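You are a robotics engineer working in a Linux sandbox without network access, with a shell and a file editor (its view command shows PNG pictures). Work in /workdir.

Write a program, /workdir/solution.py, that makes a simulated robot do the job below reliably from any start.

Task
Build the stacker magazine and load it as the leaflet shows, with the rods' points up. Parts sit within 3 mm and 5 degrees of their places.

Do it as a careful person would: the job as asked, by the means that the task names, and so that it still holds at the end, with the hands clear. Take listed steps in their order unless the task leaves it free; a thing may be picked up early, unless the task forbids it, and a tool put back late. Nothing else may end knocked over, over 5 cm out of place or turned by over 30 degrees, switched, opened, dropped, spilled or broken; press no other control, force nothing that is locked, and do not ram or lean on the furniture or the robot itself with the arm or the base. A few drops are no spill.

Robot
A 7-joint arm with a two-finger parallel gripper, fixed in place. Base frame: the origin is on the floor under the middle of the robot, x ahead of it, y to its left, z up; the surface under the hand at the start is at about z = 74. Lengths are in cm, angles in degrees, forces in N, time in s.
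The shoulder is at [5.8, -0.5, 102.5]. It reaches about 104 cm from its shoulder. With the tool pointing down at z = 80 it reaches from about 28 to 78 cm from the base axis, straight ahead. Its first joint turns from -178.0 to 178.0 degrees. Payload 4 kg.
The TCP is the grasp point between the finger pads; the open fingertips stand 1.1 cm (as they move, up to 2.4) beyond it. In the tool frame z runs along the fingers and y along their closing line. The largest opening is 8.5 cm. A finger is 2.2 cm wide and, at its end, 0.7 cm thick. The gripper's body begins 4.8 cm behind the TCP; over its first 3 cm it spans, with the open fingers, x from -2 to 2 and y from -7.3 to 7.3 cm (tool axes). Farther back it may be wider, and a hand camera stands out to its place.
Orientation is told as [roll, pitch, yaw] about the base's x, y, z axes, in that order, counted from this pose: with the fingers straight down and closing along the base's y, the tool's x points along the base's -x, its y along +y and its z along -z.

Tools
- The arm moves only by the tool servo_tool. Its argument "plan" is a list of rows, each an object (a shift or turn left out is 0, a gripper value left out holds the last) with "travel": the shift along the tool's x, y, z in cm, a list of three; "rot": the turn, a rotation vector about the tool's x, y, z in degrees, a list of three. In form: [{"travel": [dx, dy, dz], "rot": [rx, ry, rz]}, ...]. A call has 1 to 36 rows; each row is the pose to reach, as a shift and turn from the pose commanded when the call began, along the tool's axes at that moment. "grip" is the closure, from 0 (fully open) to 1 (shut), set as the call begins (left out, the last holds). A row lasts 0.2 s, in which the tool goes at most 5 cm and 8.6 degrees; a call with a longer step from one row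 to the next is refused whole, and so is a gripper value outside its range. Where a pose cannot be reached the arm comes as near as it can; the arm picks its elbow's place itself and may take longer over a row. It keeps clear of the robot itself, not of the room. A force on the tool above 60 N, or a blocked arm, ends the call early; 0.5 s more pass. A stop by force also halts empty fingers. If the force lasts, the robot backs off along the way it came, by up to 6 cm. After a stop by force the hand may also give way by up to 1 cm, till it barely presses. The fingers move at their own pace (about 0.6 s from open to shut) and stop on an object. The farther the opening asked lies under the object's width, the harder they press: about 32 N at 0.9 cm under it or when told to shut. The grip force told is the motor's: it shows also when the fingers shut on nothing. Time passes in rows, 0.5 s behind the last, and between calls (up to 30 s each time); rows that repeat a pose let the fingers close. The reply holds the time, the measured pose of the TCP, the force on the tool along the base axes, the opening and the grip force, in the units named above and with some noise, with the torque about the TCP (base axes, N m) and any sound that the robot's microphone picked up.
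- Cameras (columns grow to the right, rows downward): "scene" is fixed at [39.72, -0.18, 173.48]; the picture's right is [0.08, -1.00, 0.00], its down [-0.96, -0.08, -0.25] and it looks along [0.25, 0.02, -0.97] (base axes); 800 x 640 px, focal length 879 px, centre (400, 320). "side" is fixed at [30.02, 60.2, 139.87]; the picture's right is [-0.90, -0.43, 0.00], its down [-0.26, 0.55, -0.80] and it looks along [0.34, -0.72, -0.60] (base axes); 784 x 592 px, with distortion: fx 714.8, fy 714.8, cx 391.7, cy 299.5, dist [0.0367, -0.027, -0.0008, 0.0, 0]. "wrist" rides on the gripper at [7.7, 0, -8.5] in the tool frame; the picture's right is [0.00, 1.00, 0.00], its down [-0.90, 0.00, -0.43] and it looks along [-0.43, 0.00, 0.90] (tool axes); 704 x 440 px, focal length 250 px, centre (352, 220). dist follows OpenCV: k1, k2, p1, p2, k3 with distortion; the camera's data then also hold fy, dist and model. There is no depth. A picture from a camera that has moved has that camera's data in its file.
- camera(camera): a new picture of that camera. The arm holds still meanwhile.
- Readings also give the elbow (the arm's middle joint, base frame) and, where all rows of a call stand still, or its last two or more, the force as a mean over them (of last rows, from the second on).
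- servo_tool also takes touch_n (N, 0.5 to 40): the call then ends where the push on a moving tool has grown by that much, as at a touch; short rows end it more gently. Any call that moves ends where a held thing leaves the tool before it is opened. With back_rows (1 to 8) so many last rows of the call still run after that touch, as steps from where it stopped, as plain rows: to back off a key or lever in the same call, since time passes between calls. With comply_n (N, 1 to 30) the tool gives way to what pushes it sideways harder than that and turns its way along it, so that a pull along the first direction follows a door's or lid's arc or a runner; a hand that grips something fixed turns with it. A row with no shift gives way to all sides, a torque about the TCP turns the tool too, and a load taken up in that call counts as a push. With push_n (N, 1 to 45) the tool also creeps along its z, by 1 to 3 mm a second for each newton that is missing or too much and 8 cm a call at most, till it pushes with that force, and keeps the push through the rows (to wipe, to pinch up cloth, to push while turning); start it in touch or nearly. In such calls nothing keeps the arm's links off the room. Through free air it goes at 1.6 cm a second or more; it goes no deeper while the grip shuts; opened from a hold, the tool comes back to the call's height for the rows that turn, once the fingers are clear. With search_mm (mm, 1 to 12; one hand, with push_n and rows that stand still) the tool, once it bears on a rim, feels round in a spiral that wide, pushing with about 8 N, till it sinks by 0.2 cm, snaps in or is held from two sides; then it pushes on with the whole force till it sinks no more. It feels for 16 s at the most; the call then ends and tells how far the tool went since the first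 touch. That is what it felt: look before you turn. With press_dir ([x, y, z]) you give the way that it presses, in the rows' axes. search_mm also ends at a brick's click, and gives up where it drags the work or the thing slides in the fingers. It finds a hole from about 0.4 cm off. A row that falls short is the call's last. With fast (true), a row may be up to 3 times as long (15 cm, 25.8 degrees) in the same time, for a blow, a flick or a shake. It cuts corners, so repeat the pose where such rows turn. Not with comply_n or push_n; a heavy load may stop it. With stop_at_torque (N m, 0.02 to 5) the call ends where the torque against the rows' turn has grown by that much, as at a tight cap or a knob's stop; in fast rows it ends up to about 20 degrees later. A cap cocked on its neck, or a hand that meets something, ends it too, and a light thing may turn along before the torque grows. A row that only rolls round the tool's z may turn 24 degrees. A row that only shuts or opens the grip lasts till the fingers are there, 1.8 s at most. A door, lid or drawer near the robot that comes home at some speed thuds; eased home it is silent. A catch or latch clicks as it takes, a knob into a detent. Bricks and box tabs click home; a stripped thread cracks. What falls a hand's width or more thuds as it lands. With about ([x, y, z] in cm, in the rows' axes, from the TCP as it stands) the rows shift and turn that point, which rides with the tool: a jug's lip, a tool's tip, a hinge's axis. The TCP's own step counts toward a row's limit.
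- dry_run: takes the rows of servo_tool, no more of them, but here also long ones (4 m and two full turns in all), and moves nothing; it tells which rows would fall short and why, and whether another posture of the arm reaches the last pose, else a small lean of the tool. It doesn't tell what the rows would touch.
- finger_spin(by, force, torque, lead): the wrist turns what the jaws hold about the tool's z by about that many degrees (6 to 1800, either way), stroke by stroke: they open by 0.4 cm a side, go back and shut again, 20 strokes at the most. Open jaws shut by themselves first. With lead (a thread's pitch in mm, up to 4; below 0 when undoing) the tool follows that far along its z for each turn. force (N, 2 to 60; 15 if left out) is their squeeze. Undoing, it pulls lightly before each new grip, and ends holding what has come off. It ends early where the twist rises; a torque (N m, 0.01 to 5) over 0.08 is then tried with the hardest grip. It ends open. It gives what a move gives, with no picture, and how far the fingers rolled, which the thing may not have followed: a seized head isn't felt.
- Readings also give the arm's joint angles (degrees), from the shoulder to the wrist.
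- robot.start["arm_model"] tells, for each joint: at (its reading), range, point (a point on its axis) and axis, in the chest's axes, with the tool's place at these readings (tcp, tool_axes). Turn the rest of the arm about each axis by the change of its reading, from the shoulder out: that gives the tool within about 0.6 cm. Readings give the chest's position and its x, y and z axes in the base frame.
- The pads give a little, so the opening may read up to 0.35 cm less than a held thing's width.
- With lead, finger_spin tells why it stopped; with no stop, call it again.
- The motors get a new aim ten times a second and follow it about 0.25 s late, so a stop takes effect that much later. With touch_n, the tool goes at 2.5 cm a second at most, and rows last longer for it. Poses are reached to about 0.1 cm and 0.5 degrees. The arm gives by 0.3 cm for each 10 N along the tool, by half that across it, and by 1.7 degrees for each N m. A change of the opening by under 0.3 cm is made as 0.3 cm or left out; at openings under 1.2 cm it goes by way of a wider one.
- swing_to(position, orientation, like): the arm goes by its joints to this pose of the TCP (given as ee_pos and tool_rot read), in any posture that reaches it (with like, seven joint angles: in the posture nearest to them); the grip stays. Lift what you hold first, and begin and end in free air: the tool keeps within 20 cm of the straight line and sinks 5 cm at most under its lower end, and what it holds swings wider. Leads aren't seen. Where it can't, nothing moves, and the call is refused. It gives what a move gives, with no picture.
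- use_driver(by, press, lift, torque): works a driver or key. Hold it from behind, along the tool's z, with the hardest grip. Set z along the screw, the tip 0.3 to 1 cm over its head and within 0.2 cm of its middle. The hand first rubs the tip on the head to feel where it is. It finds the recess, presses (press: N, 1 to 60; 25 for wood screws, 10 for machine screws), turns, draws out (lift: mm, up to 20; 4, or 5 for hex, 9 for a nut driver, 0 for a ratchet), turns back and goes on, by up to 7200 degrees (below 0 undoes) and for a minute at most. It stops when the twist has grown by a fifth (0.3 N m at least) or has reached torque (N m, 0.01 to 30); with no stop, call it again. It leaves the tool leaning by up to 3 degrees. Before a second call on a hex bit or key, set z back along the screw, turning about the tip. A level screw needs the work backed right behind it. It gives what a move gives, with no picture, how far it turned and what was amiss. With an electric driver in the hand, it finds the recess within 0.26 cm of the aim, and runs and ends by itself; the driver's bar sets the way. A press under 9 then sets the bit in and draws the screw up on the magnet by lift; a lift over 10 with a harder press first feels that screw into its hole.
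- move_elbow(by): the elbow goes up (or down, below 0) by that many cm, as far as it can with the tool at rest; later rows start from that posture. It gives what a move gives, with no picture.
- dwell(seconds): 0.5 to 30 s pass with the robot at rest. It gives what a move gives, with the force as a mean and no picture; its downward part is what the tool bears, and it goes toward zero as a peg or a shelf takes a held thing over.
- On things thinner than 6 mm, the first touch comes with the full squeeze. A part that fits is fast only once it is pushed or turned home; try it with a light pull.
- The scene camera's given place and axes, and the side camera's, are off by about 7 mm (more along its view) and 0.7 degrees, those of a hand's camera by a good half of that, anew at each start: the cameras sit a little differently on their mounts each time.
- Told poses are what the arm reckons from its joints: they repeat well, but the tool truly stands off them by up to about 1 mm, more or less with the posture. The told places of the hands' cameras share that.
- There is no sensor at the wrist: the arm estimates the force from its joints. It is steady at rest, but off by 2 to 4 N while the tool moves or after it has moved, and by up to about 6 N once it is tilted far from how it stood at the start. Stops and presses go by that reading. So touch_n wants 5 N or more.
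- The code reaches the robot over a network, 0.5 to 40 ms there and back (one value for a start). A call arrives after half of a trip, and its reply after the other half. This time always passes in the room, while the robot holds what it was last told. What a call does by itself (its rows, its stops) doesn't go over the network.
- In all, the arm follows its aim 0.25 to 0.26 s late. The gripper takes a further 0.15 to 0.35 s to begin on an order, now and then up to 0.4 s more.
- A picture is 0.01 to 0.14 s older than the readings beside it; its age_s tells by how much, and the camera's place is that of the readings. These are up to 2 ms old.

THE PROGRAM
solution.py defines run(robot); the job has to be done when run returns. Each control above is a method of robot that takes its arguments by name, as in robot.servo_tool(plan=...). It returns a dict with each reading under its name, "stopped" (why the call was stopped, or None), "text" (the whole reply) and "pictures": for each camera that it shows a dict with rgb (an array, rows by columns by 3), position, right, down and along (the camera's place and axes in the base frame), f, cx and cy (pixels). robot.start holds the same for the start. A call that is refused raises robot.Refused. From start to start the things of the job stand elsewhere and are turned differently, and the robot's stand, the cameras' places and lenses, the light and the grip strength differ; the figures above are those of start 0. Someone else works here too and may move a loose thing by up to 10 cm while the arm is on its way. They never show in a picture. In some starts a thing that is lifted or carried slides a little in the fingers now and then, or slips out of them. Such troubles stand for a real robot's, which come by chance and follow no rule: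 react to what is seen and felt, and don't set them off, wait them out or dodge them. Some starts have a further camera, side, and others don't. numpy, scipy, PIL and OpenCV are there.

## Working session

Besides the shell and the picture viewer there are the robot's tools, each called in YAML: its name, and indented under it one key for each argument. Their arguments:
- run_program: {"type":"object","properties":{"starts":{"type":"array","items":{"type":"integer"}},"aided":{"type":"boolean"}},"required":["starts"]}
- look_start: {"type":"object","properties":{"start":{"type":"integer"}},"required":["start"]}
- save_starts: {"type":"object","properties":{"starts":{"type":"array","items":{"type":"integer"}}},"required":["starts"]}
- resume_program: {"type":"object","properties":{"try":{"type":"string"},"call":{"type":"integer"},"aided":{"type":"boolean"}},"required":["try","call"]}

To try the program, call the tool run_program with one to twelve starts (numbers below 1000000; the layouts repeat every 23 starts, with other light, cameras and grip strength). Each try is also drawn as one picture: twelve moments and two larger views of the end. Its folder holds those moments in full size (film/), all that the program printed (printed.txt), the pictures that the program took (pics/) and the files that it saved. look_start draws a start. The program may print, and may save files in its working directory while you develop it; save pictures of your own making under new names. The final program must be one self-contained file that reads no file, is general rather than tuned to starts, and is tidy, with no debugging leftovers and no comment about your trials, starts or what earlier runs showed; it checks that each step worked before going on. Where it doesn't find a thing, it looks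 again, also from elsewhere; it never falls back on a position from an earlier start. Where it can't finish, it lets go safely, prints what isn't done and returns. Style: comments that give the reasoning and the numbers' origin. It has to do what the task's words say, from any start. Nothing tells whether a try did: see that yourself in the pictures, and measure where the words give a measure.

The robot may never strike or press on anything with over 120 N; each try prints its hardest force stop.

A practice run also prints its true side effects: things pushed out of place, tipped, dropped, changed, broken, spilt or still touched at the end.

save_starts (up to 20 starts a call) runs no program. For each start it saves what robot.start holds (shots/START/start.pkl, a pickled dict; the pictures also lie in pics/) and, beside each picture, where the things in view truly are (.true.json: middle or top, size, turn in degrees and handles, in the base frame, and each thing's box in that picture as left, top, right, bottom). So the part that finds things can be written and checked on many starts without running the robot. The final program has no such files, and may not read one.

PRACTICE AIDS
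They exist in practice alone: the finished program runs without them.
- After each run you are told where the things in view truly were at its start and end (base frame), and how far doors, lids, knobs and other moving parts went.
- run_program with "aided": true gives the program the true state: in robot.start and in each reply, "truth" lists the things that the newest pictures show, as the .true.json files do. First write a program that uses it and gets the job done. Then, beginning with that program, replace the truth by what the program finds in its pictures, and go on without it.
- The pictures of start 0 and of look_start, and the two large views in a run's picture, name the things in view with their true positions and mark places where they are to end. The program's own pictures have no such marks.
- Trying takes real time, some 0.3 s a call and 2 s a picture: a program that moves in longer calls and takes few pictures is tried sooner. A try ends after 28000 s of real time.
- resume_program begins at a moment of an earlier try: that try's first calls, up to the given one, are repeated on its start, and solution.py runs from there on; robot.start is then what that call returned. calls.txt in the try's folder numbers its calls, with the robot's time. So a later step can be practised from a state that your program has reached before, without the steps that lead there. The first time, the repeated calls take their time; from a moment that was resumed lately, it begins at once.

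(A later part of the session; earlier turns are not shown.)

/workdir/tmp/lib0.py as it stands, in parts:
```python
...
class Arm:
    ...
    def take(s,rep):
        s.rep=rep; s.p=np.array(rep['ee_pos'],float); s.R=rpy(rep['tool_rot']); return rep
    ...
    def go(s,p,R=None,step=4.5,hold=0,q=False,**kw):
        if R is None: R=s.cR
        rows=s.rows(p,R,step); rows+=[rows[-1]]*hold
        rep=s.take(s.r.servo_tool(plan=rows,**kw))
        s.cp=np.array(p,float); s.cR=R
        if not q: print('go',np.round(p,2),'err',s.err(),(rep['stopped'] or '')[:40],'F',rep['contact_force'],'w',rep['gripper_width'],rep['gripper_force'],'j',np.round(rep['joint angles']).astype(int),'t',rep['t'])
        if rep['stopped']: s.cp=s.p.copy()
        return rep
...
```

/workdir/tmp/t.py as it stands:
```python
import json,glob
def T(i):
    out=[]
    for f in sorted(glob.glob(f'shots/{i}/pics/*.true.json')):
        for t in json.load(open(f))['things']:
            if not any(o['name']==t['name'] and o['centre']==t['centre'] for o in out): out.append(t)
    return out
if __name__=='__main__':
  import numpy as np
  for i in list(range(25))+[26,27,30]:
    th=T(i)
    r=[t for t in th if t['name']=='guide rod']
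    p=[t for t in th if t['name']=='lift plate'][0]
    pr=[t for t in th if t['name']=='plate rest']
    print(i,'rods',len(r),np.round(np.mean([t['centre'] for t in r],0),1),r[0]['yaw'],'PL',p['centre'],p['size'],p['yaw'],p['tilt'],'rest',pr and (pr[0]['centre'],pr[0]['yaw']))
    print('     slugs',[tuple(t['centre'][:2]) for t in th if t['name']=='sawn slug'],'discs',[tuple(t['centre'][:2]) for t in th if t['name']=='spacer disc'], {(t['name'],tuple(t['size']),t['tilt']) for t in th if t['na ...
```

View /workdir/tmp/a.png

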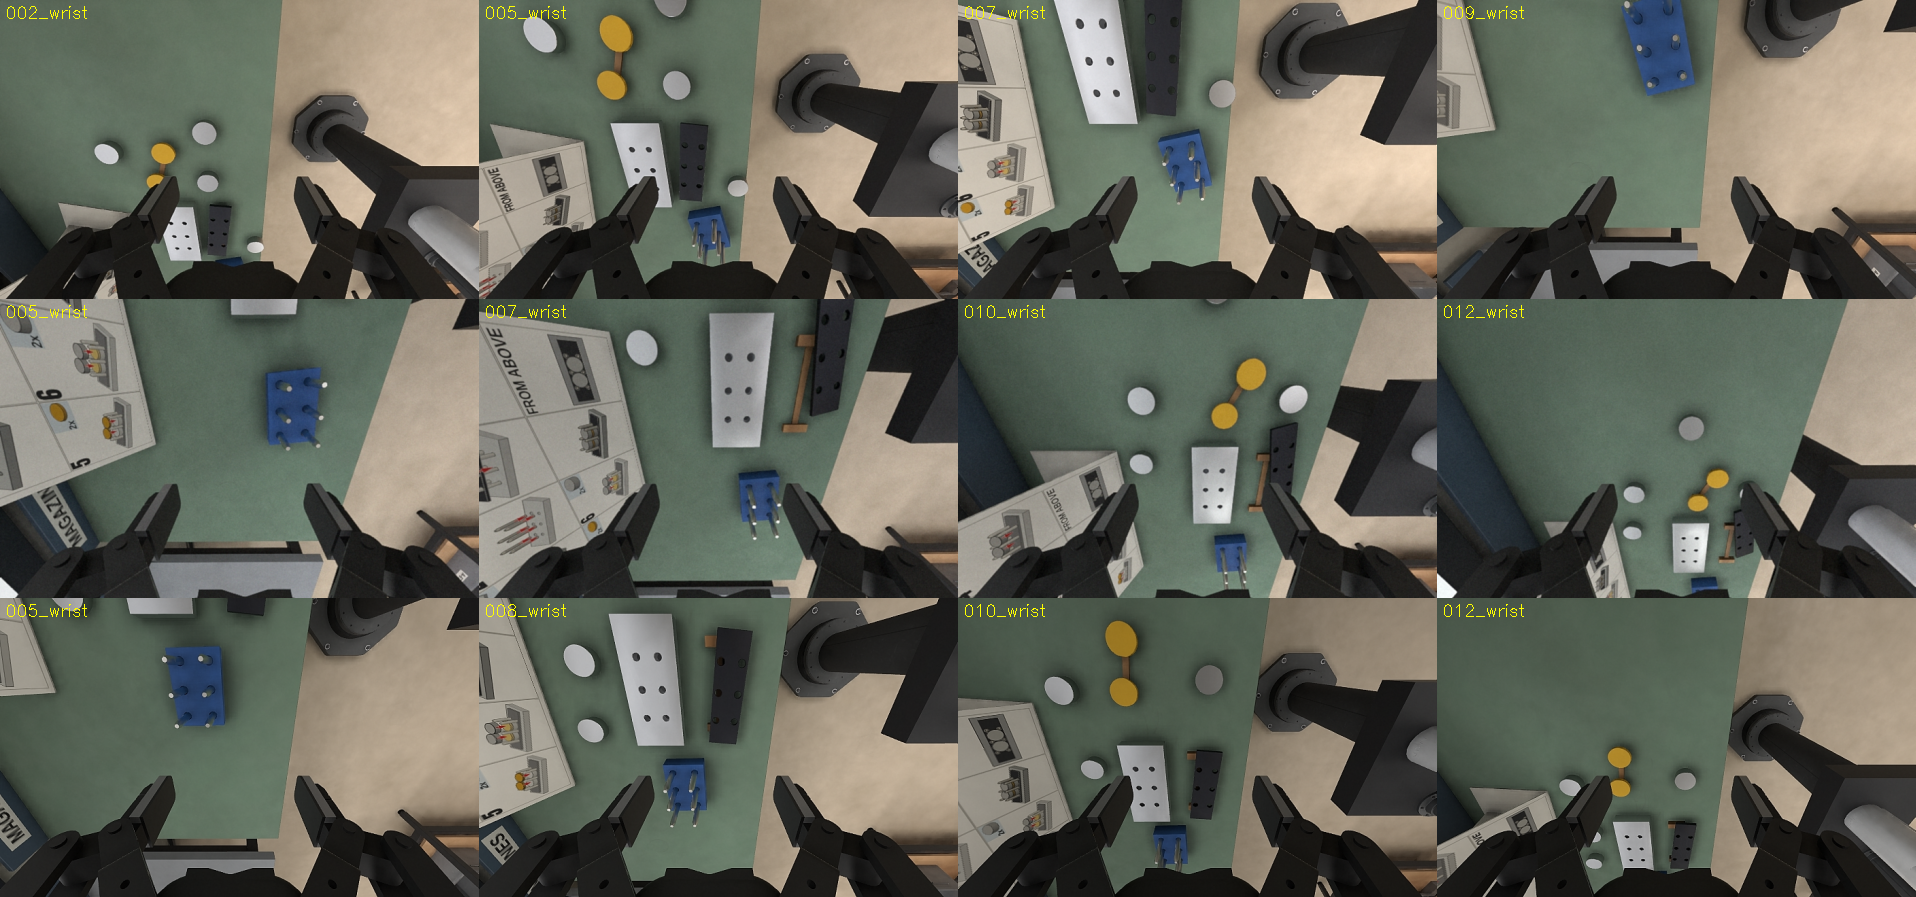

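```bash
cd /workdir; cat > tmp/col.py <<'E'
import pickle,glob,json,numpy as np,cv2,sys
sys.path.insert(0,'tmp')
from t import T
from collections import defaultdict
np.set_printoptions(suppress=True,precision=2,linewidth=150)
data=[]
for f in sorted(glob.glob('runs/008*/log.pkl')):
    L=pickle.load(open(f,'rb')); th=[t for l in L for t in l['truth']]
    th=list({(t['name'],tuple(np.round(t['centre']))):t for t in th}.values())
    for l in L[:4]: data.append((f,l['pictures']['wrist'],th))
for i in range(40):
    data.append((i,pickle.load(open(f'shots/{i}/start.pkl','rb'))['pictures']['wrist'],T(i)))
out=defaultdict(list); tabs=[]
for f,p,th in data:
    im=cv2.GaussianBlur(p['rgb'].astype('f4'),(0,0),1.0)+4; lg=np.log(im)
    a=lg[...,0]-lg[...,1]; b=lg[...,2]-lg[...,1]
    g=(a<-.05)&(b<-.02)&(im[...,1]>50); g[262:]=0
    tab=np.median(lg[g],0); tabs.append(np.r_[np.exp(tab[1]),tab[0]-tab[1],tab[2]-tab[1],g.mean()])
    d=lg-tab; F=np.dstack([d[...,1],d[...,0]-d[...,1],d[...,2]-d[...,1]])
    A=np.array([p['right'],p['down'],p['along']])
    def s(P,n):
        c=A@(np.array(P)-p['position']); u=c[:2]/c[2]*p['f']+[352,220]
        if c[2]>0 and 3<u[0]<700 and 3<u[1]<255: out[n].append(F[int(u[1]),int(u[0])])
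    for t in th:
        c=np.array(t['centre'],float); c[2]+=t['size'][2]/2; y=np.radians(t['yaw']); ax=np.array([np.cos(y),np.sin(y),0])
        if t['name'] in('sawn slug','spacer disc','lift plate','pad rest'): s(c,t['name'])
        if t['name']=='magazine base':
            for k in(-9,0,9): s(c+k*ax,'base')
            s(c+[-32,-25,-2.6],'floor'); s(c+[-34,25,-2.6],'floor')
            for k in(-25,0,25): s(c+[k/5,-45+abs(k)/5,-2.6],'table'); s(c+[-6+k/25,0,-2.6],'near base')
        if t['name']=='rod block': s(c+2.3*ax,'rack')
for n,v in out.items():
    v=np.array(v); v=np.c_[v,(v[:,1]+v[:,2])/2,v[:,1]-v[:,2]]; print(n,len(v)); print(np.percentile(v,[2,10,50,90,98],axis=0).T)
print(np.percentile(tabs,[0,10,50,90,100],axis=0).T)
E
python3 tmp/col.py
```

```text
lift plate 53
[[-1.37 -1.22 -0.92 -0.79 -0.72]
 [ 0.12  0.12  0.14  0.15  0.18]
 [ 0.2   0.21  0.23  0.25  0.26]
 [ 0.17  0.17  0.19  0.2   0.21]
 [-0.15 -0.12 -0.09 -0.06 -0.05]]
sawn slug 142
[[-0.53 -0.33  0.23  0.58  0.75]
 [ 0.13  0.14  0.16  0.18  0.19]
 [ 0.08  0.1   0.13  0.17  0.18]
 [ 0.13  0.13  0.14  0.16  0.16]
 [-0.04 -0.02  0.04  0.07  0.1 ]]
spacer disc 50
[[ 0.17  0.18  0.29  0.33  0.38]
 [ 0.39  0.39  0.4   0.41  0.42]
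 [-1.27 -1.12 -0.94 -0.87 -0.85]
 [-0.43 -0.36 -0.27 -0.24 -0.23]
 [ 1.26  1.27  1.34  1.53  1.68]]
pad rest 22
[[-0.43 -0.33 -0.18 -0.12 -0.1 ]
 [ 0.08  0.24  0.41  0.43  0.44]
 [-0.24 -0.22 -0.18 -0.08 -0.04]
 [ 0.02  0.08  0.11  0.12  0.13]
 [ 0.12  0.32  0.59  0.65  0.68]]
floor 57
[[-1.36 -0.69  0.24  0.45  0.5 ]
 [ 0.14  0.18  0.25  0.26  0.27]
 [-0.03 -0.02  0.01  0.11  0.13]
 [ 0.12  0.12  0.13  0.14  0.15]
 [ 0.02  0.07  0.23  0.27  0.3 ]]
table 72
[[-0.21 -0.12 -0.    0.06  0.08]
 [-0.02 -0.01  0.    0.02  0.09]
 [-0.02 -0.01 -0.    0.01  0.06]
 [-0.01 -0.01 -0.    0.01  0.08]
 [-0.02 -0.01  0.01  0.02  0.03]]
base 81
[[ 0.14  0.3   0.45  0.56  0.59]
 [ 0.13  0.14  0.15  0.16  0.17]
 [ 0.12  0.13  0.15  0.17  0.18]
 [ 0.14  0.14  0.15  0.16  0.16]
 [-0.05 -0.03 -0.    0.03  0.04]]
near base 113
[[-0.88 -0.76 -0.38 -0.09  0.35]
 [-0.01 -0.01  0.01  0.05  0.15]
 [-0.01 -0.01  0.01  0.05  0.19]
 [-0.01 -0.    0.01  0.05  0.16]
 [-0.07 -0.01  0.    0.02  0.04]]
rack 24
[[-0.48 -0.48 -0.38 -0.18  0.16]
 [-0.3  -0.3  -0.25  0.06  0.13]
 [ 0.04  0.17  0.6   0.63  0.63]
 [ 0.06  0.1   0.17  0.18  0.19]
 [-0.93 -0.91 -0.87 -0.07  0.05]]
[[ 84.31 100.56 118.67 141.77 159.78]
 [ -0.26  -0.2   -0.16  -0.14  -0.1 ]
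 [ -0.21  -0.18  -0.15  -0.11  -0.09]
 [  0.04   0.16   0.26   0.39   0.46]]
```

```bash
mkdir -p /workdir/src; cd /workdir; cat > src/a_geometry.py <<'E'
"""Builds the stacker magazine and loads it, in the leaflet's order.

Six rods go into the base, points up; the lift plate goes down over them; then each of the two
pockets between the rods gets a slug, a spacer disc and a second slug.

Everything is measured with the wrist camera, whose mount is first calibrated on the base. Each
part is looked at again just before it is gripped, once more in the fingers just before it is put
down, and a last time after it is let go. Lengths are in cm, angles in degrees, forces in N.
"""
from dataclasses import dataclass, replace
from itertools import product

import cv2
import numpy as np
from numpy.linalg import inv, norm
from scipy.ndimage import map_coordinates
from scipy.optimize import least_squares
from scipy.spatial.transform import Rotation

# --------------------------------------------------------------------------------------------
# Frames (4 x 4 matrices)
# --------------------------------------------------------------------------------------------

UP = np.array([0.0, 0.0, 1.0])


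def frame(position=(0, 0, 0), turn=(0, 0, 0)):
    """The frame at a position, turned by a rotation vector."""
    pose = np.eye(4)
    pose[:3, :3] = Rotation.from_rotvec(turn, degrees=True).as_matrix()
    pose[:3, 3] = position
    return pose


def turn_of(pose):
    return Rotation.from_matrix(pose[:3, :3]).as_rotvec(degrees=True)


def place_of(pose):
    return pose[:3, 3].copy()


def heading_of(pose):
    """Where a frame's x axis points, seen from above."""
    return np.degrees(np.arctan2(pose[1, 0], pose[0, 0]))


def lean_of(pose):
    """The angle between a frame's z axis and the vertical."""
    return np.degrees(np.arccos(min(1.0, abs(pose[2, 2]))))


def raised(pose, by):
    return frame(by * UP) @ pose


def at_height(pose, z):
    return raised(pose, z - pose[2, 3])


def carry(pose, points):
    return np.asarray(points, float) @ pose[:3, :3].T + pose[:3, 3]


def apart(a, b):
    """The level distance between two frames."""
    return norm(a[:2, 3] - b[:2, 3])


def wrapped(angle):
    return (angle + 180) % 360 - 180


# --------------------------------------------------------------------------------------------
# The parts
# --------------------------------------------------------------------------------------------

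@dataclass(frozen=True)
class Shape:
    """An upright block or cylinder. Its frame lies in the middle of its top, x along its length."""
    name: str
    colour: str
    length: float
    width: float
    height: float
    round: bool = False
    shiny: bool = False     # shiny sides mirror the table, so that only the top's rim shows

    def rim(self):
        """Points round the top's rim, and their outward normals."""
        if self.round:
            angle = np.arange(0, 2 * np.pi, np.pi / 24)
            normals = np.c_[np.cos(angle), np.sin(angle), 0 * angle]
            return normals * self.width / 2, normals
        points, normals = [], []
        a, b = self.length / 2, self.width / 2
        for side in (-1, 1):
            for x in np.linspace(0.4 - a, a - 0.4, 30):
                points.append((x, side * b, 0))
                normals.append((0, side, 0))
            for y in np.linspace(0.4 - b, b - 0.4, 16):
                points.append((side * a, y, 0))
                normals.append((side, 0, 0))
        return np.array(points, float), np.array(normals, float)


@dataclass
class Thing:
    shape: Shape
    pose: np.ndarray


# Sizes as measured on the parts.
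BASE = Shape("base", "steel", 22.0, 9.6, 2.6, shiny=True)
RACK = Shape("rod block", "blue", 13.2, 8.8, 3.0)
PLATE = Shape("lift plate", "black", 20.0, 5.7, 0.8)
SLUG = Shape("slug", "steel", 5.0, 5.0, 2.0, round=True, shiny=True)
DISC = Shape("spacer disc", "orange", 5.0, 5.0, 0.8, round=True)
ROD = Shape("rod", "steel", 1.2, 1.2, 8.6, round=True, shiny=True)
ROD_TIP = Shape("rod's tip", "bright", 0.64, 0.64, 0.0, round=True, shiny=True)
LEAFLET = Shape("leaflet", "paper", 42.0, 4.0, 0.0)     # the strip along its foot

TABLE_Z = 74.0
REST_HEIGHT = 1.2           # the wooden rests under the discs and the plate
LEAFLET_SLOPE = 62.0
BASE_HOLES = [(x, y) for x in (-5.2, 0.0, 5.2) for y in (-1.8, 1.8)]
BASE_HOLE_RADIUS, BASE_HOLE_DEPTH, BASE_HOLE_CHAMFER = 0.63, 1.8, 0.07
RACK_HOLES = [(x, y) for x in (-4.6, 0.0, 4.6) for y in (-2.4, 2.4)]
RACK_HOLE_DEPTH = 2.4
POCKETS = (-2.6, 2.6)       # midway between the pairs of rods

# --------------------------------------------------------------------------------------------
# The arm and the hand
# --------------------------------------------------------------------------------------------

SHOULDER = np.array([6.0, 0.0, 102.5])      # from the arm model, as is the next line
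WRIST_TO_TCP = 30.95
REACH = 72.3                # shoulder to wrist with the elbow still bent by 20 degrees
FULL_OPENING = 8.5
HAND_DOWN = np.diag([1.0, -1.0, -1.0, 1.0])
CAMERA_IN_HAND = np.array([7.7, 0.0, -8.5])


def hand_at(position, heading, pitch=0.0):
    """The hand pointing down with its camera towards heading; pitch swings the tips that way."""
    return frame(position, heading * UP) @ HAND_DOWN @ frame(turn=(0, pitch, 0))


def bearing_of(pose):
    return np.degrees(np.arctan2(pose[1, 3] - SHOULDER[1], pose[0, 3] - SHOULDER[0]))


def stretch(hand):
    """How far from the shoulder the wrist is for this pose of the hand."""
    return norm(carry(hand, (0, 0, -WRIST_TO_TCP)) - SHOULDER)


def fingertip(opening):
    """How far the tips stand beyond the TCP: they swing on 5.7 cm links, 1.1 cm when wide open."""
    return np.sqrt(5.715 ** 2 - (opening / 2 - 0.5) ** 2) - 3.21


def hand_blocks(opening):
    """The fingers, their links and the palm as blocks (x, y and z ranges in the tool's frame)."""
    pad, tip = opening / 2, fingertip(opening)
    blocks = [((-2.0, 2.0), (-7.3, 7.3), (-9.0, -4.8))]
    for side in (-1, 1):
        for half_width, inner, outer, start, end in ((1.1, 0.0, 0.75, 0.0, 1.2),
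                                                     (1.1, 0.0, 1.45, 1.2, 3.9),
                                                     (1.9, 0.1, 3.1, 3.9, 7.5)):
            blocks.append(((-half_width, half_width), (side * (pad + inner), side * (pad + outer)),
                           (tip - end, tip - start)))
    return blocks

E
cat > src/b_vision.py <<'E'

# --------------------------------------------------------------------------------------------
# Seeing
# --------------------------------------------------------------------------------------------

def ramp(value, zero, one):
    return np.clip((value - zero) / (one - zero), 0, 1)


def colour_maps(rgb, clear):
    """How well each pixel fits each colour, from 0 to 1.

    Colours are log ratios to the table's green, which takes out exposure and colour cast. Against
    it, grey is 0.14 less green; warmth (red over blue) is -0.9 for the rod block, -0.1 for the
    plate, 0.04 for steel, 0.23 for the floor, 0.6 for wood and 1.3 for the discs; and the plate
    is 0.9 darker.
    """
    red, green, blue = np.log(cv2.GaussianBlur(rgb, (0, 0), 0.9) + 4).transpose(2, 0, 1)
    light, grey, warm = green, (red + blue) / 2 - green, red - blue
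    plain = clear & (abs(warm) < 0.3) & (light > 3.9)
    table = plain & (grey < np.percentile(grey[plain], 8) + 0.05)
    light, grey, warm = (v - np.median(v[table]) for v in (light, grey, warm))
    not_green = ramp(grey, 0.05, 0.10)
    neutral = ramp(warm, -0.35, -0.22) * ramp(warm, 0.21, 0.13)
    return {"table": ramp(abs(grey), 0.09, 0.05) * ramp(abs(warm), 0.2, 0.12),
            "steel": not_green * neutral * ramp(light, -0.8, -0.55),
            "black": not_green * neutral * ramp(light, -0.45, -0.65),
            "paper": not_green * ramp(light, -0.7, -0.4),
            "bright": ramp(light + 3 * np.minimum(grey, 0.14) - np.maximum(-warm - 0.1, 0), -0.4, 1.2),
            "blue": ramp(warm, -0.35, -0.55),
            "wood": ramp(warm, 0.33, 0.43) * ramp(warm, 0.95, 0.8) * ramp(grey, -0.06, 0.0),
            "orange": ramp(warm, 0.7, 0.95) * ramp(grey, 0.0, -0.08)}


class View:
    """A picture of the wrist camera. mount is where the camera truly sits, seen from where it is told."""

    def __init__(self, picture, hand, opening, mount):
        self.rgb = np.asarray(picture["rgb"], np.float32)
        self.focal = picture["f"]
        self.centre = np.array([picture["cx"], picture["cy"]]) - 0.5
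        self.told = frame(picture["position"])
        self.told[:3, :3] = np.transpose([picture[axis] for axis in ("right", "down", "along")])
        self.camera = self.told @ mount
        self.hand = hand
        hidden = np.zeros(self.rgb.shape[:2], np.uint8)
        for block in hand_blocks(opening):
            corners = self.pixels(carry(hand, list(product(*block))))
            cv2.fillConvexPoly(hidden, cv2.convexHull(np.round(corners).astype(np.int32)), 1)
        self.clear = 1 - cv2.dilate(hidden, np.ones((5, 5), np.uint8)).astype(np.float32)
        self.colours = colour_maps(self.rgb, self.clear > 0)
        self.smooth = cv2.GaussianBlur(self.rgb, (0, 0), 0.6)

    def pixels(self, points, camera=None):
        local = carry(inv(self.camera if camera is None else camera), points)
        return local[..., :2] / np.maximum(local[..., 2:], 0.1) * self.focal + self.centre

    @staticmethod
    def sample(image, pixels, order=1):
        return map_coordinates(image, [pixels[..., 1], pixels[..., 0]], order=order)

    def rim(self, thing):
        """The rim as it shows from here: matt sides that face the camera end at the bottom edge."""
        points, normals = thing.shape.rim()
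        if not thing.shape.shiny:
            eye = carry(inv(thing.pose), place_of(self.camera))
            points[((eye - points) * normals).sum(axis=1) > 0, 2] = -thing.shape.height
        return points, normals

    def edges(self, pose, points, normals, colour, window):
        """Seeks an edge across each rim point, within so many pixels, with the colour inside it.

        Gives the edge's pixels, the directions across it, which points are in view, and which of
        those have an edge.
        """
        middle = self.pixels(carry(pose, points))
        along = self.pixels(carry(pose, points + 0.01 * np.cross(UP, normals))) - middle
        across = along[:, ::-1] * (1, -1) / (norm(along, axis=1)[:, None] + 1e-9)
        outward = self.pixels(carry(pose, points + 0.01 * normals)) - middle
        across *= np.sign((outward * across).sum(axis=1))[:, None]
        steps = np.arange(-window - 0.5, window + 0.51, 0.25)
        line = middle[:, None] + steps[None, :, None] * across[:, None]
        profile = np.stack([self.sample(self.smooth[..., c], line) for c in range(3)], axis=-1)
        rise = norm(profile[:, 4:] - profile[:, :-4], axis=-1)      # over one pixel
        line = line[:, 2:-2]
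        inside = self.sample(self.colours[colour], line - 2.5 * across[:, None])
        outside = self.sample(self.colours[colour], line + 2.5 * across[:, None])
        weight = (0.15 + inside) * (1.5 - outside)
        peak = np.zeros_like(rise, bool)
        peak[:, 1:-1] = (rise[:, 1:-1] >= rise[:, :-2]) & (rise[:, 1:-1] > rise[:, 2:])
        rows, best = np.arange(len(points)), np.argmax(peak * rise * weight, axis=1)
        # The edge's middle is the centre of the rise within a pixel of its peak.
        share = np.maximum(rise - 0.6 * rise[rows, best][:, None], 0) + 1e-9
        share *= abs(np.arange(rise.shape[1]) - best[:, None]) <= 4
        found = (line * share[..., None]).sum(axis=1) / share.sum(axis=1)[:, None]
        visible = np.minimum(self.sample(self.clear, middle - 2 * across),
                             self.sample(self.clear, middle + 2 * across)) > 0.99
        good = visible & peak[rows, best] & (rise[rows, best] > 6) & (inside[rows, best] > 0.2)
        return found, across, visible, good


def fit(thing, views, slack, error=0.3):
    """Moves a thing's rim onto the edges in the views.

    slack is how far it is expected to be off along and about its own axes (0 holds that one), and
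    error how far off the rim may be at first. Gives the thing and the share of its rim that lies
    on an edge; a rim that is mostly out of view gets little.
    """
    slack = np.array(slack, float)
    free = slack > 0

    def posed(values):
        change = np.zeros(6)
        change[free] = values
        return thing.pose @ frame(change[:3], change[3:])

    def misses(values):
        pose = posed(values)
        return [((view.pixels(carry(pose, points)) - found) * across).sum(axis=1)
                for view, points, found, across in matches]

    values = np.zeros(free.sum())
    for share in (1.0, 0.6, 0.3, 0.0, 0.0):
        now, matches, in_view = Thing(thing.shape, posed(values)), [], []
        for view in views:
            scale = view.focal / norm(place_of(now.pose) - place_of(view.camera))
            points, normals = view.rim(now)
            found, across, visible, good = view.edges(now.pose, points, normals, thing.shape.colour,
                                                      np.ceil(2 + share * error * scale))
            matches.append((view, points[good], found[good], across[good]))
            in_view.append(visible.sum())
        if sum(len(match[1]) for match in matches) < 10:
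            return thing, 0.0
        if free.any():
            values = least_squares(lambda v: np.r_[np.concatenate(misses(v)), 0.3 * v / slack[free]],
                                   values, loss="soft_l1" if share else "cauchy",
                                   f_scale=0.5, max_nfev=20).x
    hits = (abs(np.concatenate(misses(values))) < 0.9).sum()
    return Thing(thing.shape, posed(values)), hits / max(sum(in_view), 0.5 * len(points))


def plan_view(views, colour, z, centre, half, step):
    """The colour's map on the level z, averaged over the views: the map, where it is known, and its grid."""
    x, y = (c + np.arange(-h, h + step / 2, step) for c, h in zip(centre, np.broadcast_to(half, 2)))
    grid = np.stack([*np.meshgrid(x, y), np.full((len(y), len(x)), z)], axis=-1)
    total, weight = np.zeros((2, len(y), len(x)), np.float32)
    for view in views:
        pixels = view.pixels(grid)
        nearness = view.sample(view.clear, pixels) / norm(grid - place_of(view.camera), axis=-1) ** 2
        total += nearness * view.sample(view.colours[colour], pixels)
        weight += nearness
    return total / np.maximum(weight, 1e-9), (weight > 1e-9).astype(np.float32), grid


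def footprint(shape, heading, step, margin, size):
    """The shape's plan, grown by a margin, as a square filter that sums to its area in cells."""
    cells = np.arange(-size, size + 1) * step
    x, y = np.meshgrid(cells, cells)
    if shape.round:
        outside = np.hypot(x, y) - shape.width / 2
    else:
        cos, sin = np.cos(np.radians(heading)), np.sin(np.radians(heading))
        outside = np.maximum(abs(x * cos + y * sin) - shape.length / 2,
                             abs(y * cos - x * sin) - shape.width / 2)
    return ramp(outside - margin, step / 2, -step / 2).astype(np.float32)


def spot(shape, views, z, centre, half, least=0.45):
    """Rough places, best first, where the shape's colour fills its outline and not the band round it."""
    step, band = min(0.4, shape.width / 14), min(1.2, shape.width / 3)
    level, known, grid = plan_view(views, shape.colour, z, centre[:2],
                                   np.add(half, shape.length / 2 + band), step)
    size = int((np.hypot(shape.length, shape.width) / 2 + 1.5 * band) / step)

    def mean(kernel):
        seen, total = (cv2.filter2D(image, -1, kernel / kernel.sum(), borderType=cv2.BORDER_CONSTANT)
                       for image in (known, level * known))
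        return total / np.maximum(seen, 1e-3), seen

    headings = [0] if shape.round else range(-180, 0, 4)
    scores = []
    for heading in headings:
        inner = footprint(shape, heading, step, 0, size)
        inside, seen = mean(inner)
        around, _ = mean(footprint(shape, heading, step, band, size) - inner)
        scores.append((inside - around) * ramp(seen, 0.3, 0.7))
    score, heading = np.max(scores, axis=0), np.take(headings, np.argmax(scores, axis=0))
    score[(abs(grid[..., :2] - centre[:2]) > np.add(half, step)).any(axis=-1)] = 0
    things = []
    while score.max() > least and len(things) < 8:
        cell = np.unravel_index(score.argmax(), score.shape)
        things.append(Thing(shape, frame(grid[cell], heading[cell] * UP)))
        score[norm(grid - grid[cell], axis=-1) < 0.45 * (shape.length + shape.width)] = 0
    return things


def calibrate(base, views):
    """Finds the camera's mount and the base's pose together, from the base's rim and holes."""
    points, normals = BASE.rim()
    circle = np.array([(np.cos(a), np.sin(a), 0) for a in np.arange(0, 6.28, np.pi / 6)])
    holes = np.concatenate([(x, y, -BASE_HOLE_CHAMFER) + BASE_HOLE_RADIUS * circle for x, y in BASE_HOLES])
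    points, normals = np.r_[points, holes], np.r_[normals, -np.tile(circle, (6, 1))]
    on_rim = np.arange(len(points)) < len(points) - len(holes)
    # The mount is good to 4 mm and 0.4 degrees. The last unknown is by how much blur makes a
    # bright face look larger, in pixels.
    slack = np.array([0.4, 0.4, 0.4, 0.5, 0.5, 0.5, 2, 2, 0.15, 5, 0.3])

    def unpack(v):
        return frame(v[:3], v[3:6]), base.pose @ frame(v[6:9], v[9] * UP)

    def misses(v):
        mount, pose = unpack(v)
        return np.concatenate([
            ((view.pixels(carry(pose, points[good]), view.told @ mount) - found[good]) * across[good])
            .sum(axis=1) + v[10] for view, found, across, good in matches])

    values = np.zeros(len(slack))
    for window in (16, 10, 6, 3, 2, 2):
        mount, pose = unpack(values)
        matches = []
        for view in views:
            view.camera = view.told @ mount
            found, across, _, good = view.edges(pose, points, normals, "steel", window)
            matches.append((view, found, across, good & (on_rim | (window <= 3))))
        values = least_squares(lambda v: np.r_[misses(v), 0.5 * v / slack], values,
                               loss="soft_l1", f_scale=0.4).x
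    mount, pose = unpack(values)
    for view in views:
        view.camera = view.told @ mount
    return mount, Thing(BASE, pose), np.median(abs(misses(values)))

E
cat > tmp/off.py <<'E'
import sys,pickle,glob,json,time,numpy as np,cv2
np.set_printoptions(suppress=True,precision=2,linewidth=170)
src=''.join(open(f).read() for f in sorted(glob.glob('/workdir/src/[a-e]_*.py')))
import types
S=types.ModuleType('S'); sys.modules['S']=S; exec(compile(src,'S','exec'),S.__dict__)
globals().update({k:v for k,v in S.__dict__.items() if not k.startswith('__')})
def hand_from(rep):
    p=frame(rep['ee_pos']); p[:3,:3]=Rotation.from_euler('xyz',rep['tool_rot'],degrees=True).as_matrix()@np.diag([-1,1,-1]); return p
def views_of(log,mount=np.eye(4)):
    return [View(l['pictures']['wrist'],hand_from(l['rep']),l['rep']['gripper_width'],mount) for l in log if 'wrist' in l['pictures']]
def draw(view,things,sc=2,mask=True):
    im=view.rgb[...,::-1].copy()
    if mask: im[...,2]+=60*(1-view.clear)
    im=cv2.resize(np.clip(im,0,255).astype('u1'),None,fx=sc,fy=sc,interpolation=cv2.INTER_CUBIC)
    for t in things:
        for u in view.pixels(carry(t.pose,view.rim(t)[0])):
            if abs(u).max()<2000: cv2.circle(im,tuple(np.round((u+.5)*sc-.5).astype(int)),1,(255,0,255),-1)
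    return im
E
cat > tmp/t_sv.py <<'E'
exec(open('tmp/off.py').read())
L=pickle.load(open('runs/005_start1/log.pkl','rb')); V=views_of(L)
t=time.time(); m,b,r=calibrate(Thing(BASE,frame((59.2,5.4,76.6),-92*UP)),V[:12]); print(place_of(m),turn_of(m),place_of(b.pose),heading_of(b.pose),r,time.time()-t)
for f in sorted(glob.glob('runs/008*/log.pkl')):
    L=pickle.load(open(f,'rb')); V=views_of(L); th=[t for l in L for t in l['truth']]; t0=time.time(); o=f[12:17]
    for sh,n,z in((BASE,'magazine base',76.6),(RACK,'rod block',77),(PLATE,'lift plate',75.4),(SLUG,'sawn slug',76),(DISC,'spacer disc',76),(LEAFLET,'leaflet',74)):
        c=spot(sh,V,z,np.array([63,3.]),(32,50)) if sh!=LEAFLET else spot(sh,V,z,np.array([85,10.]),(15,25),.3)[:1]
        o+=f' |{sh.name[:4]}'
        tr=np.array([t['centre'] for t in th if t['name']==n] or [[0,0,0]])
        for t in c:
            d=norm(tr[:,:2]-t.pose[:2,3],axis=1).min()
            o+=f' {d:.1f}' if d<1.5 else f' X{place_of(t.pose)[:2].round()}{heading_of(t.pose):.0f}'
    print(o,round(time.time()-t0,1))
L=pickle.load(open('runs/006_start1/log.pkl','rb')); V=views_of(L,m)
L=pickle.load(open('runs/007_start1/log.pkl','rb')); W=views_of(L,m)
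cv2.imwrite('tmp/a.png',np.vstack([np.hstack([draw(V[1],[b],1),draw(V[4],[b],1)]),np.hstack([draw(W[0],[b],1),draw(W[9],[b],1)])]))
E
python3 tmp/t_sv.py
```

```text
[ 0.18 -0.15  0.5 ] [-0.07  0.85 -0.47] [59.44  5.18 76.65] -90.02430784578999 0.20869928989685033 0.631148099899292
rt115 |base 0.8 X[ 90. -19.]-84 X[88.  2.]-88 |rod  0.6 |lift 0.7 X[35. -9.]-24 |slug 0.5 0.7 0.7 0.6 X[40. -6.]0 X[ 36. -29.]0 |spac 0.5 0.6 |leaf X[89. -9.]-84 3.2
rt116 |base 0.6 X[86. -6.]-92 X[87. 16.]-96 |rod  0.6 |lift 0.1 |slug 0.6 0.6 0.7 0.5 X[ 35. -28.]0 |spac 0.6 0.5 |leaf X[86.  5.]-92 3.1
rt117 |base 0.1 |rod  0.2 |lift 0.4 |slug 0.4 0.1 0.1 0.3 |spac 0.2 0.2 |leaf X[76. 19.]-76 3.1
rt118 |base 0.2 X[92.  7.]-100 |rod  0.4 |lift 0.3 X[ 37. -10.]-24 |slug 0.0 0.2 0.5 0.2 X[40. -6.]0 X[ 36. -29.]0 |spac 0.2 0.3 |leaf X[94. 19.]-100 3.1
rt119 |base 0.5 X[90. -5.]-92 X[91. 17.]-92 |rod  0.3 |lift 0.5 |slug 0.2 0.3 0.1 0.3 X[39. -5.]0 X[ 35. -28.]0 |spac 0.4 0.3 |leaf X[90.  7.]-92 3.1
rt120 |base 0.5 X[91. -9.]-168 |rod  0.3 |lift 0.6 |slug 0.3 0.5 0.3 0.5 X[ 35. -29.]0 |spac 0.4 0.4 |leaf X[79.  6.]-72 3.0
rt121 |base 0.5 X[94. -1.]-92 X[95. 22.]-96 |rod  0.6 |lift 0.4 X[ 37. -10.]-24 |slug 0.4 0.4 0.5 0.5 X[ 36. -29.]0 X[39. -6.]0 |spac 0.6 0.6 |leaf X[94. 12.]-92 3.1
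rt122 |base 0.3 X[93. -1.]-84 X[90. 21.]-84 |rod  0.7 |lift 0.4 |slug 0.4 0.3 0.4 0.6 X[ 35. -29.]0 X[38. -6.]0 |spac 0.6 0.6 |leaf X[92. 11.]-80 3.3
rt123 |base 0.3 X[90. -7.]-88 X[88. 15.]-88 |rod  0.3 |lift 0.4 |slug 0.0 0.5 0.2 0.4 X[ 35. -28.]0 X[39. -5.]0 |spac 0.5 0.2 |leaf X[88.  4.]-88 3.2
rt124 |base 0.5 X[87.  3.]-8 |rod  0.3 |lift 0.2 |slug 0.6 0.7 0.4 0.6 X[ 35. -29.]0 |spac 0.3 0.4 |leaf X[82. 21.]-96 3.1
rt125 |base 0.5 X[88.  5.]-96 X[90. 27.]-96 |rod  0.4 |lift 0.3 |slug 0.4 0.6 0.3 0.3 X[40. -6.]0 X[ 36. -29.]0 |spac 0.6 0.6 |leaf X[88. 17.]-96 2.9
rt126 |base 0.1 X[86.  4.]-4 |rod  0.1 |lift 0.7 |slug 0.4 0.1 0.3 0.2 |spac 0.3 0.4 |leaf X[78. 24.]-92 2.9
```

View /workdir/tmp/a.png

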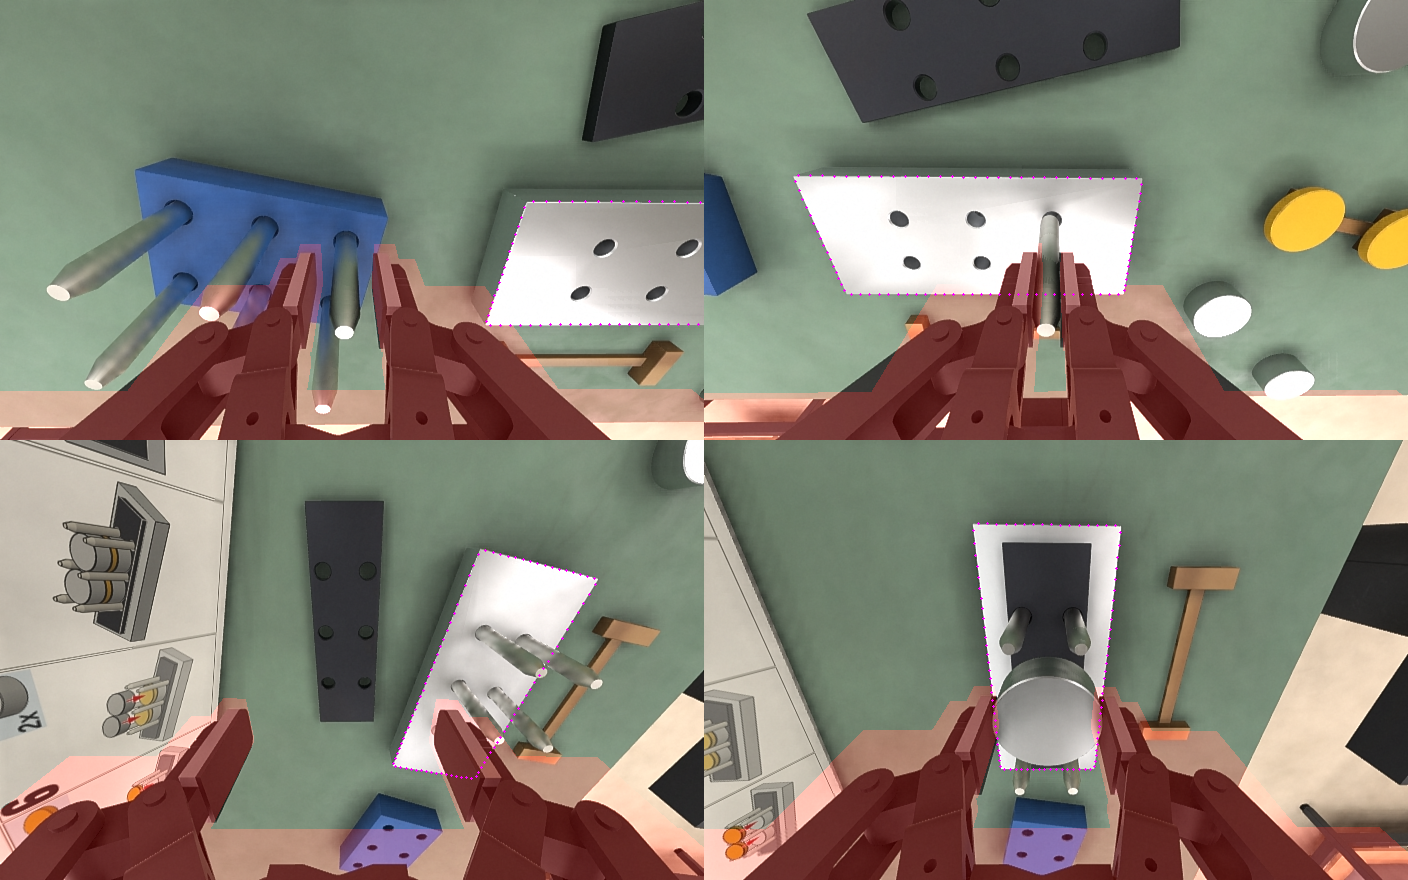

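```bash
cd /workdir && ls && cat src/a_geometry.py
```

```text
pics
runs
shots
solution.py
src
start0
tmp
"""Builds the stacker magazine and loads it, in the leaflet's order.

Six rods go into the base, points up; the lift plate goes down over them; then each of the two
pockets between the rods gets a slug, a spacer disc and a second slug.

Everything is measured with the wrist camera, whose mount is first calibrated on the base. Each
part is looked at again just before it is gripped, once more in the fingers just before it is put
down, and a last time after it is let go. Lengths are in cm, angles in degrees, forces in N.
"""
from dataclasses import dataclass, replace
from itertools import product

import cv2
import numpy as np
from numpy.linalg import inv, norm
from scipy.ndimage import map_coordinates
from scipy.optimize import least_squares
from scipy.spatial.transform import Rotation

# --------------------------------------------------------------------------------------------
# Frames (4 x 4 matrices)
# --------------------------------------------------------------------------------------------

UP = np.array([0.0, 0.0, 1.0])


def frame(position=(0, 0, 0), turn=(0, 0, 0)):
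    """The frame at a position, turned by a rotation vector."""
    pose = np.eye(4)
    pose[:3, :3] = Rotation.from_rotvec(turn, degrees=True).as_matrix()
    pose[:3, 3] = position
    return pose


def turn_of(pose):
    return Rotation.from_matrix(pose[:3, :3]).as_rotvec(degrees=True)


def place_of(pose):
    return pose[:3, 3].copy()


def heading_of(pose):
    """Where a frame's x axis points, seen from above."""
    return np.degrees(np.arctan2(pose[1, 0], pose[0, 0]))


def lean_of(pose):
    """The angle between a frame's z axis and the vertical."""
    return np.degrees(np.arccos(min(1.0, abs(pose[2, 2]))))


def raised(pose, by):
    return frame(by * UP) @ pose


def at_height(pose, z):
    return raised(pose, z - pose[2, 3])


def carry(pose, points):
    return np.asarray(points, float) @ pose[:3, :3].T + pose[:3, 3]


def apart(a, b):
    """The level distance between two frames."""
    return norm(a[:2, 3] - b[:2, 3])


def wrapped(angle):
    return (angle + 180) % 360 - 180


# --------------------------------------------------------------------------------------------
# The parts
# --------------------------------------------------------------------------------------------

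@dataclass(frozen=True)
class Shape:
    """An upright block or cylinder. Its frame lies in the middle of its top, x along its length."""
    name: str
    colour: str
    length: float
    width: float
    height: float
    round: bool = False
    shiny: bool = False     # shiny sides mirror the table, so that only the top's rim shows

    def rim(self):
        """Points round the top's rim, and their outward normals."""
        if self.round:
            angle = np.arange(0, 2 * np.pi, np.pi / 24)
            normals = np.c_[np.cos(angle), np.sin(angle), 0 * angle]
            return normals * self.width / 2, normals
        points, normals = [], []
        a, b = self.length / 2, self.width / 2
        for side in (-1, 1):
            for x in np.linspace(0.4 - a, a - 0.4, 30):
                points.append((x, side * b, 0))
                normals.append((0, side, 0))
            for y in np.linspace(0.4 - b, b - 0.4, 16):
                points.append((side * a, y, 0))
                normals.append((side, 0, 0))
        return np.array(points, float), np.array(normals, float)


@dataclass
class Thing:
    shape: Shape
    pose: np.ndarray


# Sizes as measured on the parts.
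BASE = Shape("base", "steel", 22.0, 9.6, 2.6, shiny=True)
RACK = Shape("rod block", "blue", 13.2, 8.8, 3.0)
PLATE = Shape("lift plate", "black", 20.0, 5.7, 0.8)
SLUG = Shape("slug", "steel", 5.0, 5.0, 2.0, round=True, shiny=True)
DISC = Shape("spacer disc", "orange", 5.0, 5.0, 0.8, round=True)
ROD = Shape("rod", "steel", 1.2, 1.2, 8.6, round=True, shiny=True)
ROD_TIP = Shape("rod's tip", "bright", 0.64, 0.64, 0.0, round=True, shiny=True)
LEAFLET = Shape("leaflet", "paper", 42.0, 4.0, 0.0)     # the strip along its foot

TABLE_Z = 74.0
REST_HEIGHT = 1.2           # the wooden rests under the discs and the plate
LEAFLET_SLOPE = 62.0
BASE_HOLES = [(x, y) for x in (-5.2, 0.0, 5.2) for y in (-1.8, 1.8)]
BASE_HOLE_RADIUS, BASE_HOLE_DEPTH, BASE_HOLE_CHAMFER = 0.63, 1.8, 0.07
RACK_HOLES = [(x, y) for x in (-4.6, 0.0, 4.6) for y in (-2.4, 2.4)]
RACK_HOLE_DEPTH = 2.4
POCKETS = (-2.6, 2.6)       # midway between the pairs of rods

# --------------------------------------------------------------------------------------------
# The arm and the hand
# --------------------------------------------------------------------------------------------

SHOULDER = np.array([6.0, 0.0, 102.5])      # from the arm model, as is the next line
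WRIST_TO_TCP = 30.95
REACH = 72.3                # shoulder to wrist with the elbow still bent by 20 degrees
FULL_OPENING = 8.5
HAND_DOWN = np.diag([1.0, -1.0, -1.0, 1.0])
CAMERA_IN_HAND = np.array([7.7, 0.0, -8.5])


def hand_at(position, heading, pitch=0.0):
    """The hand pointing down with its camera towards heading; pitch swings the tips that way."""
    return frame(position, heading * UP) @ HAND_DOWN @ frame(turn=(0, pitch, 0))


def bearing_of(pose):
    return np.degrees(np.arctan2(pose[1, 3] - SHOULDER[1], pose[0, 3] - SHOULDER[0]))


def stretch(hand):
    """How far from the shoulder the wrist is for this pose of the hand."""
    return norm(carry(hand, (0, 0, -WRIST_TO_TCP)) - SHOULDER)


def fingertip(opening):
    """How far the tips stand beyond the TCP: they swing on 5.7 cm links, 1.1 cm when wide open."""
    return np.sqrt(5.715 ** 2 - (opening / 2 - 0.5) ** 2) - 3.21


def hand_blocks(opening):
    """The fingers, their links and the palm as blocks (x, y and z ranges in the tool's frame)."""
    pad, tip = opening / 2, fingertip(opening)
    blocks = [((-2.0, 2.0), (-7.3, 7.3), (-9.0, -4.8))]
    for side in (-1, 1):
        for half_width, inner, outer, start, end in ((1.1, 0.0, 0.75, 0.0, 1.2),
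                                                     (1.1, 0.0, 1.45, 1.2, 3.9),
                                                     (1.9, 0.1, 3.1, 3.9, 7.5)):
            blocks.append(((-half_width, half_width), (side * (pad + inner), side * (pad + outer)),
                           (tip - end, tip - start)))
    return blocks
```

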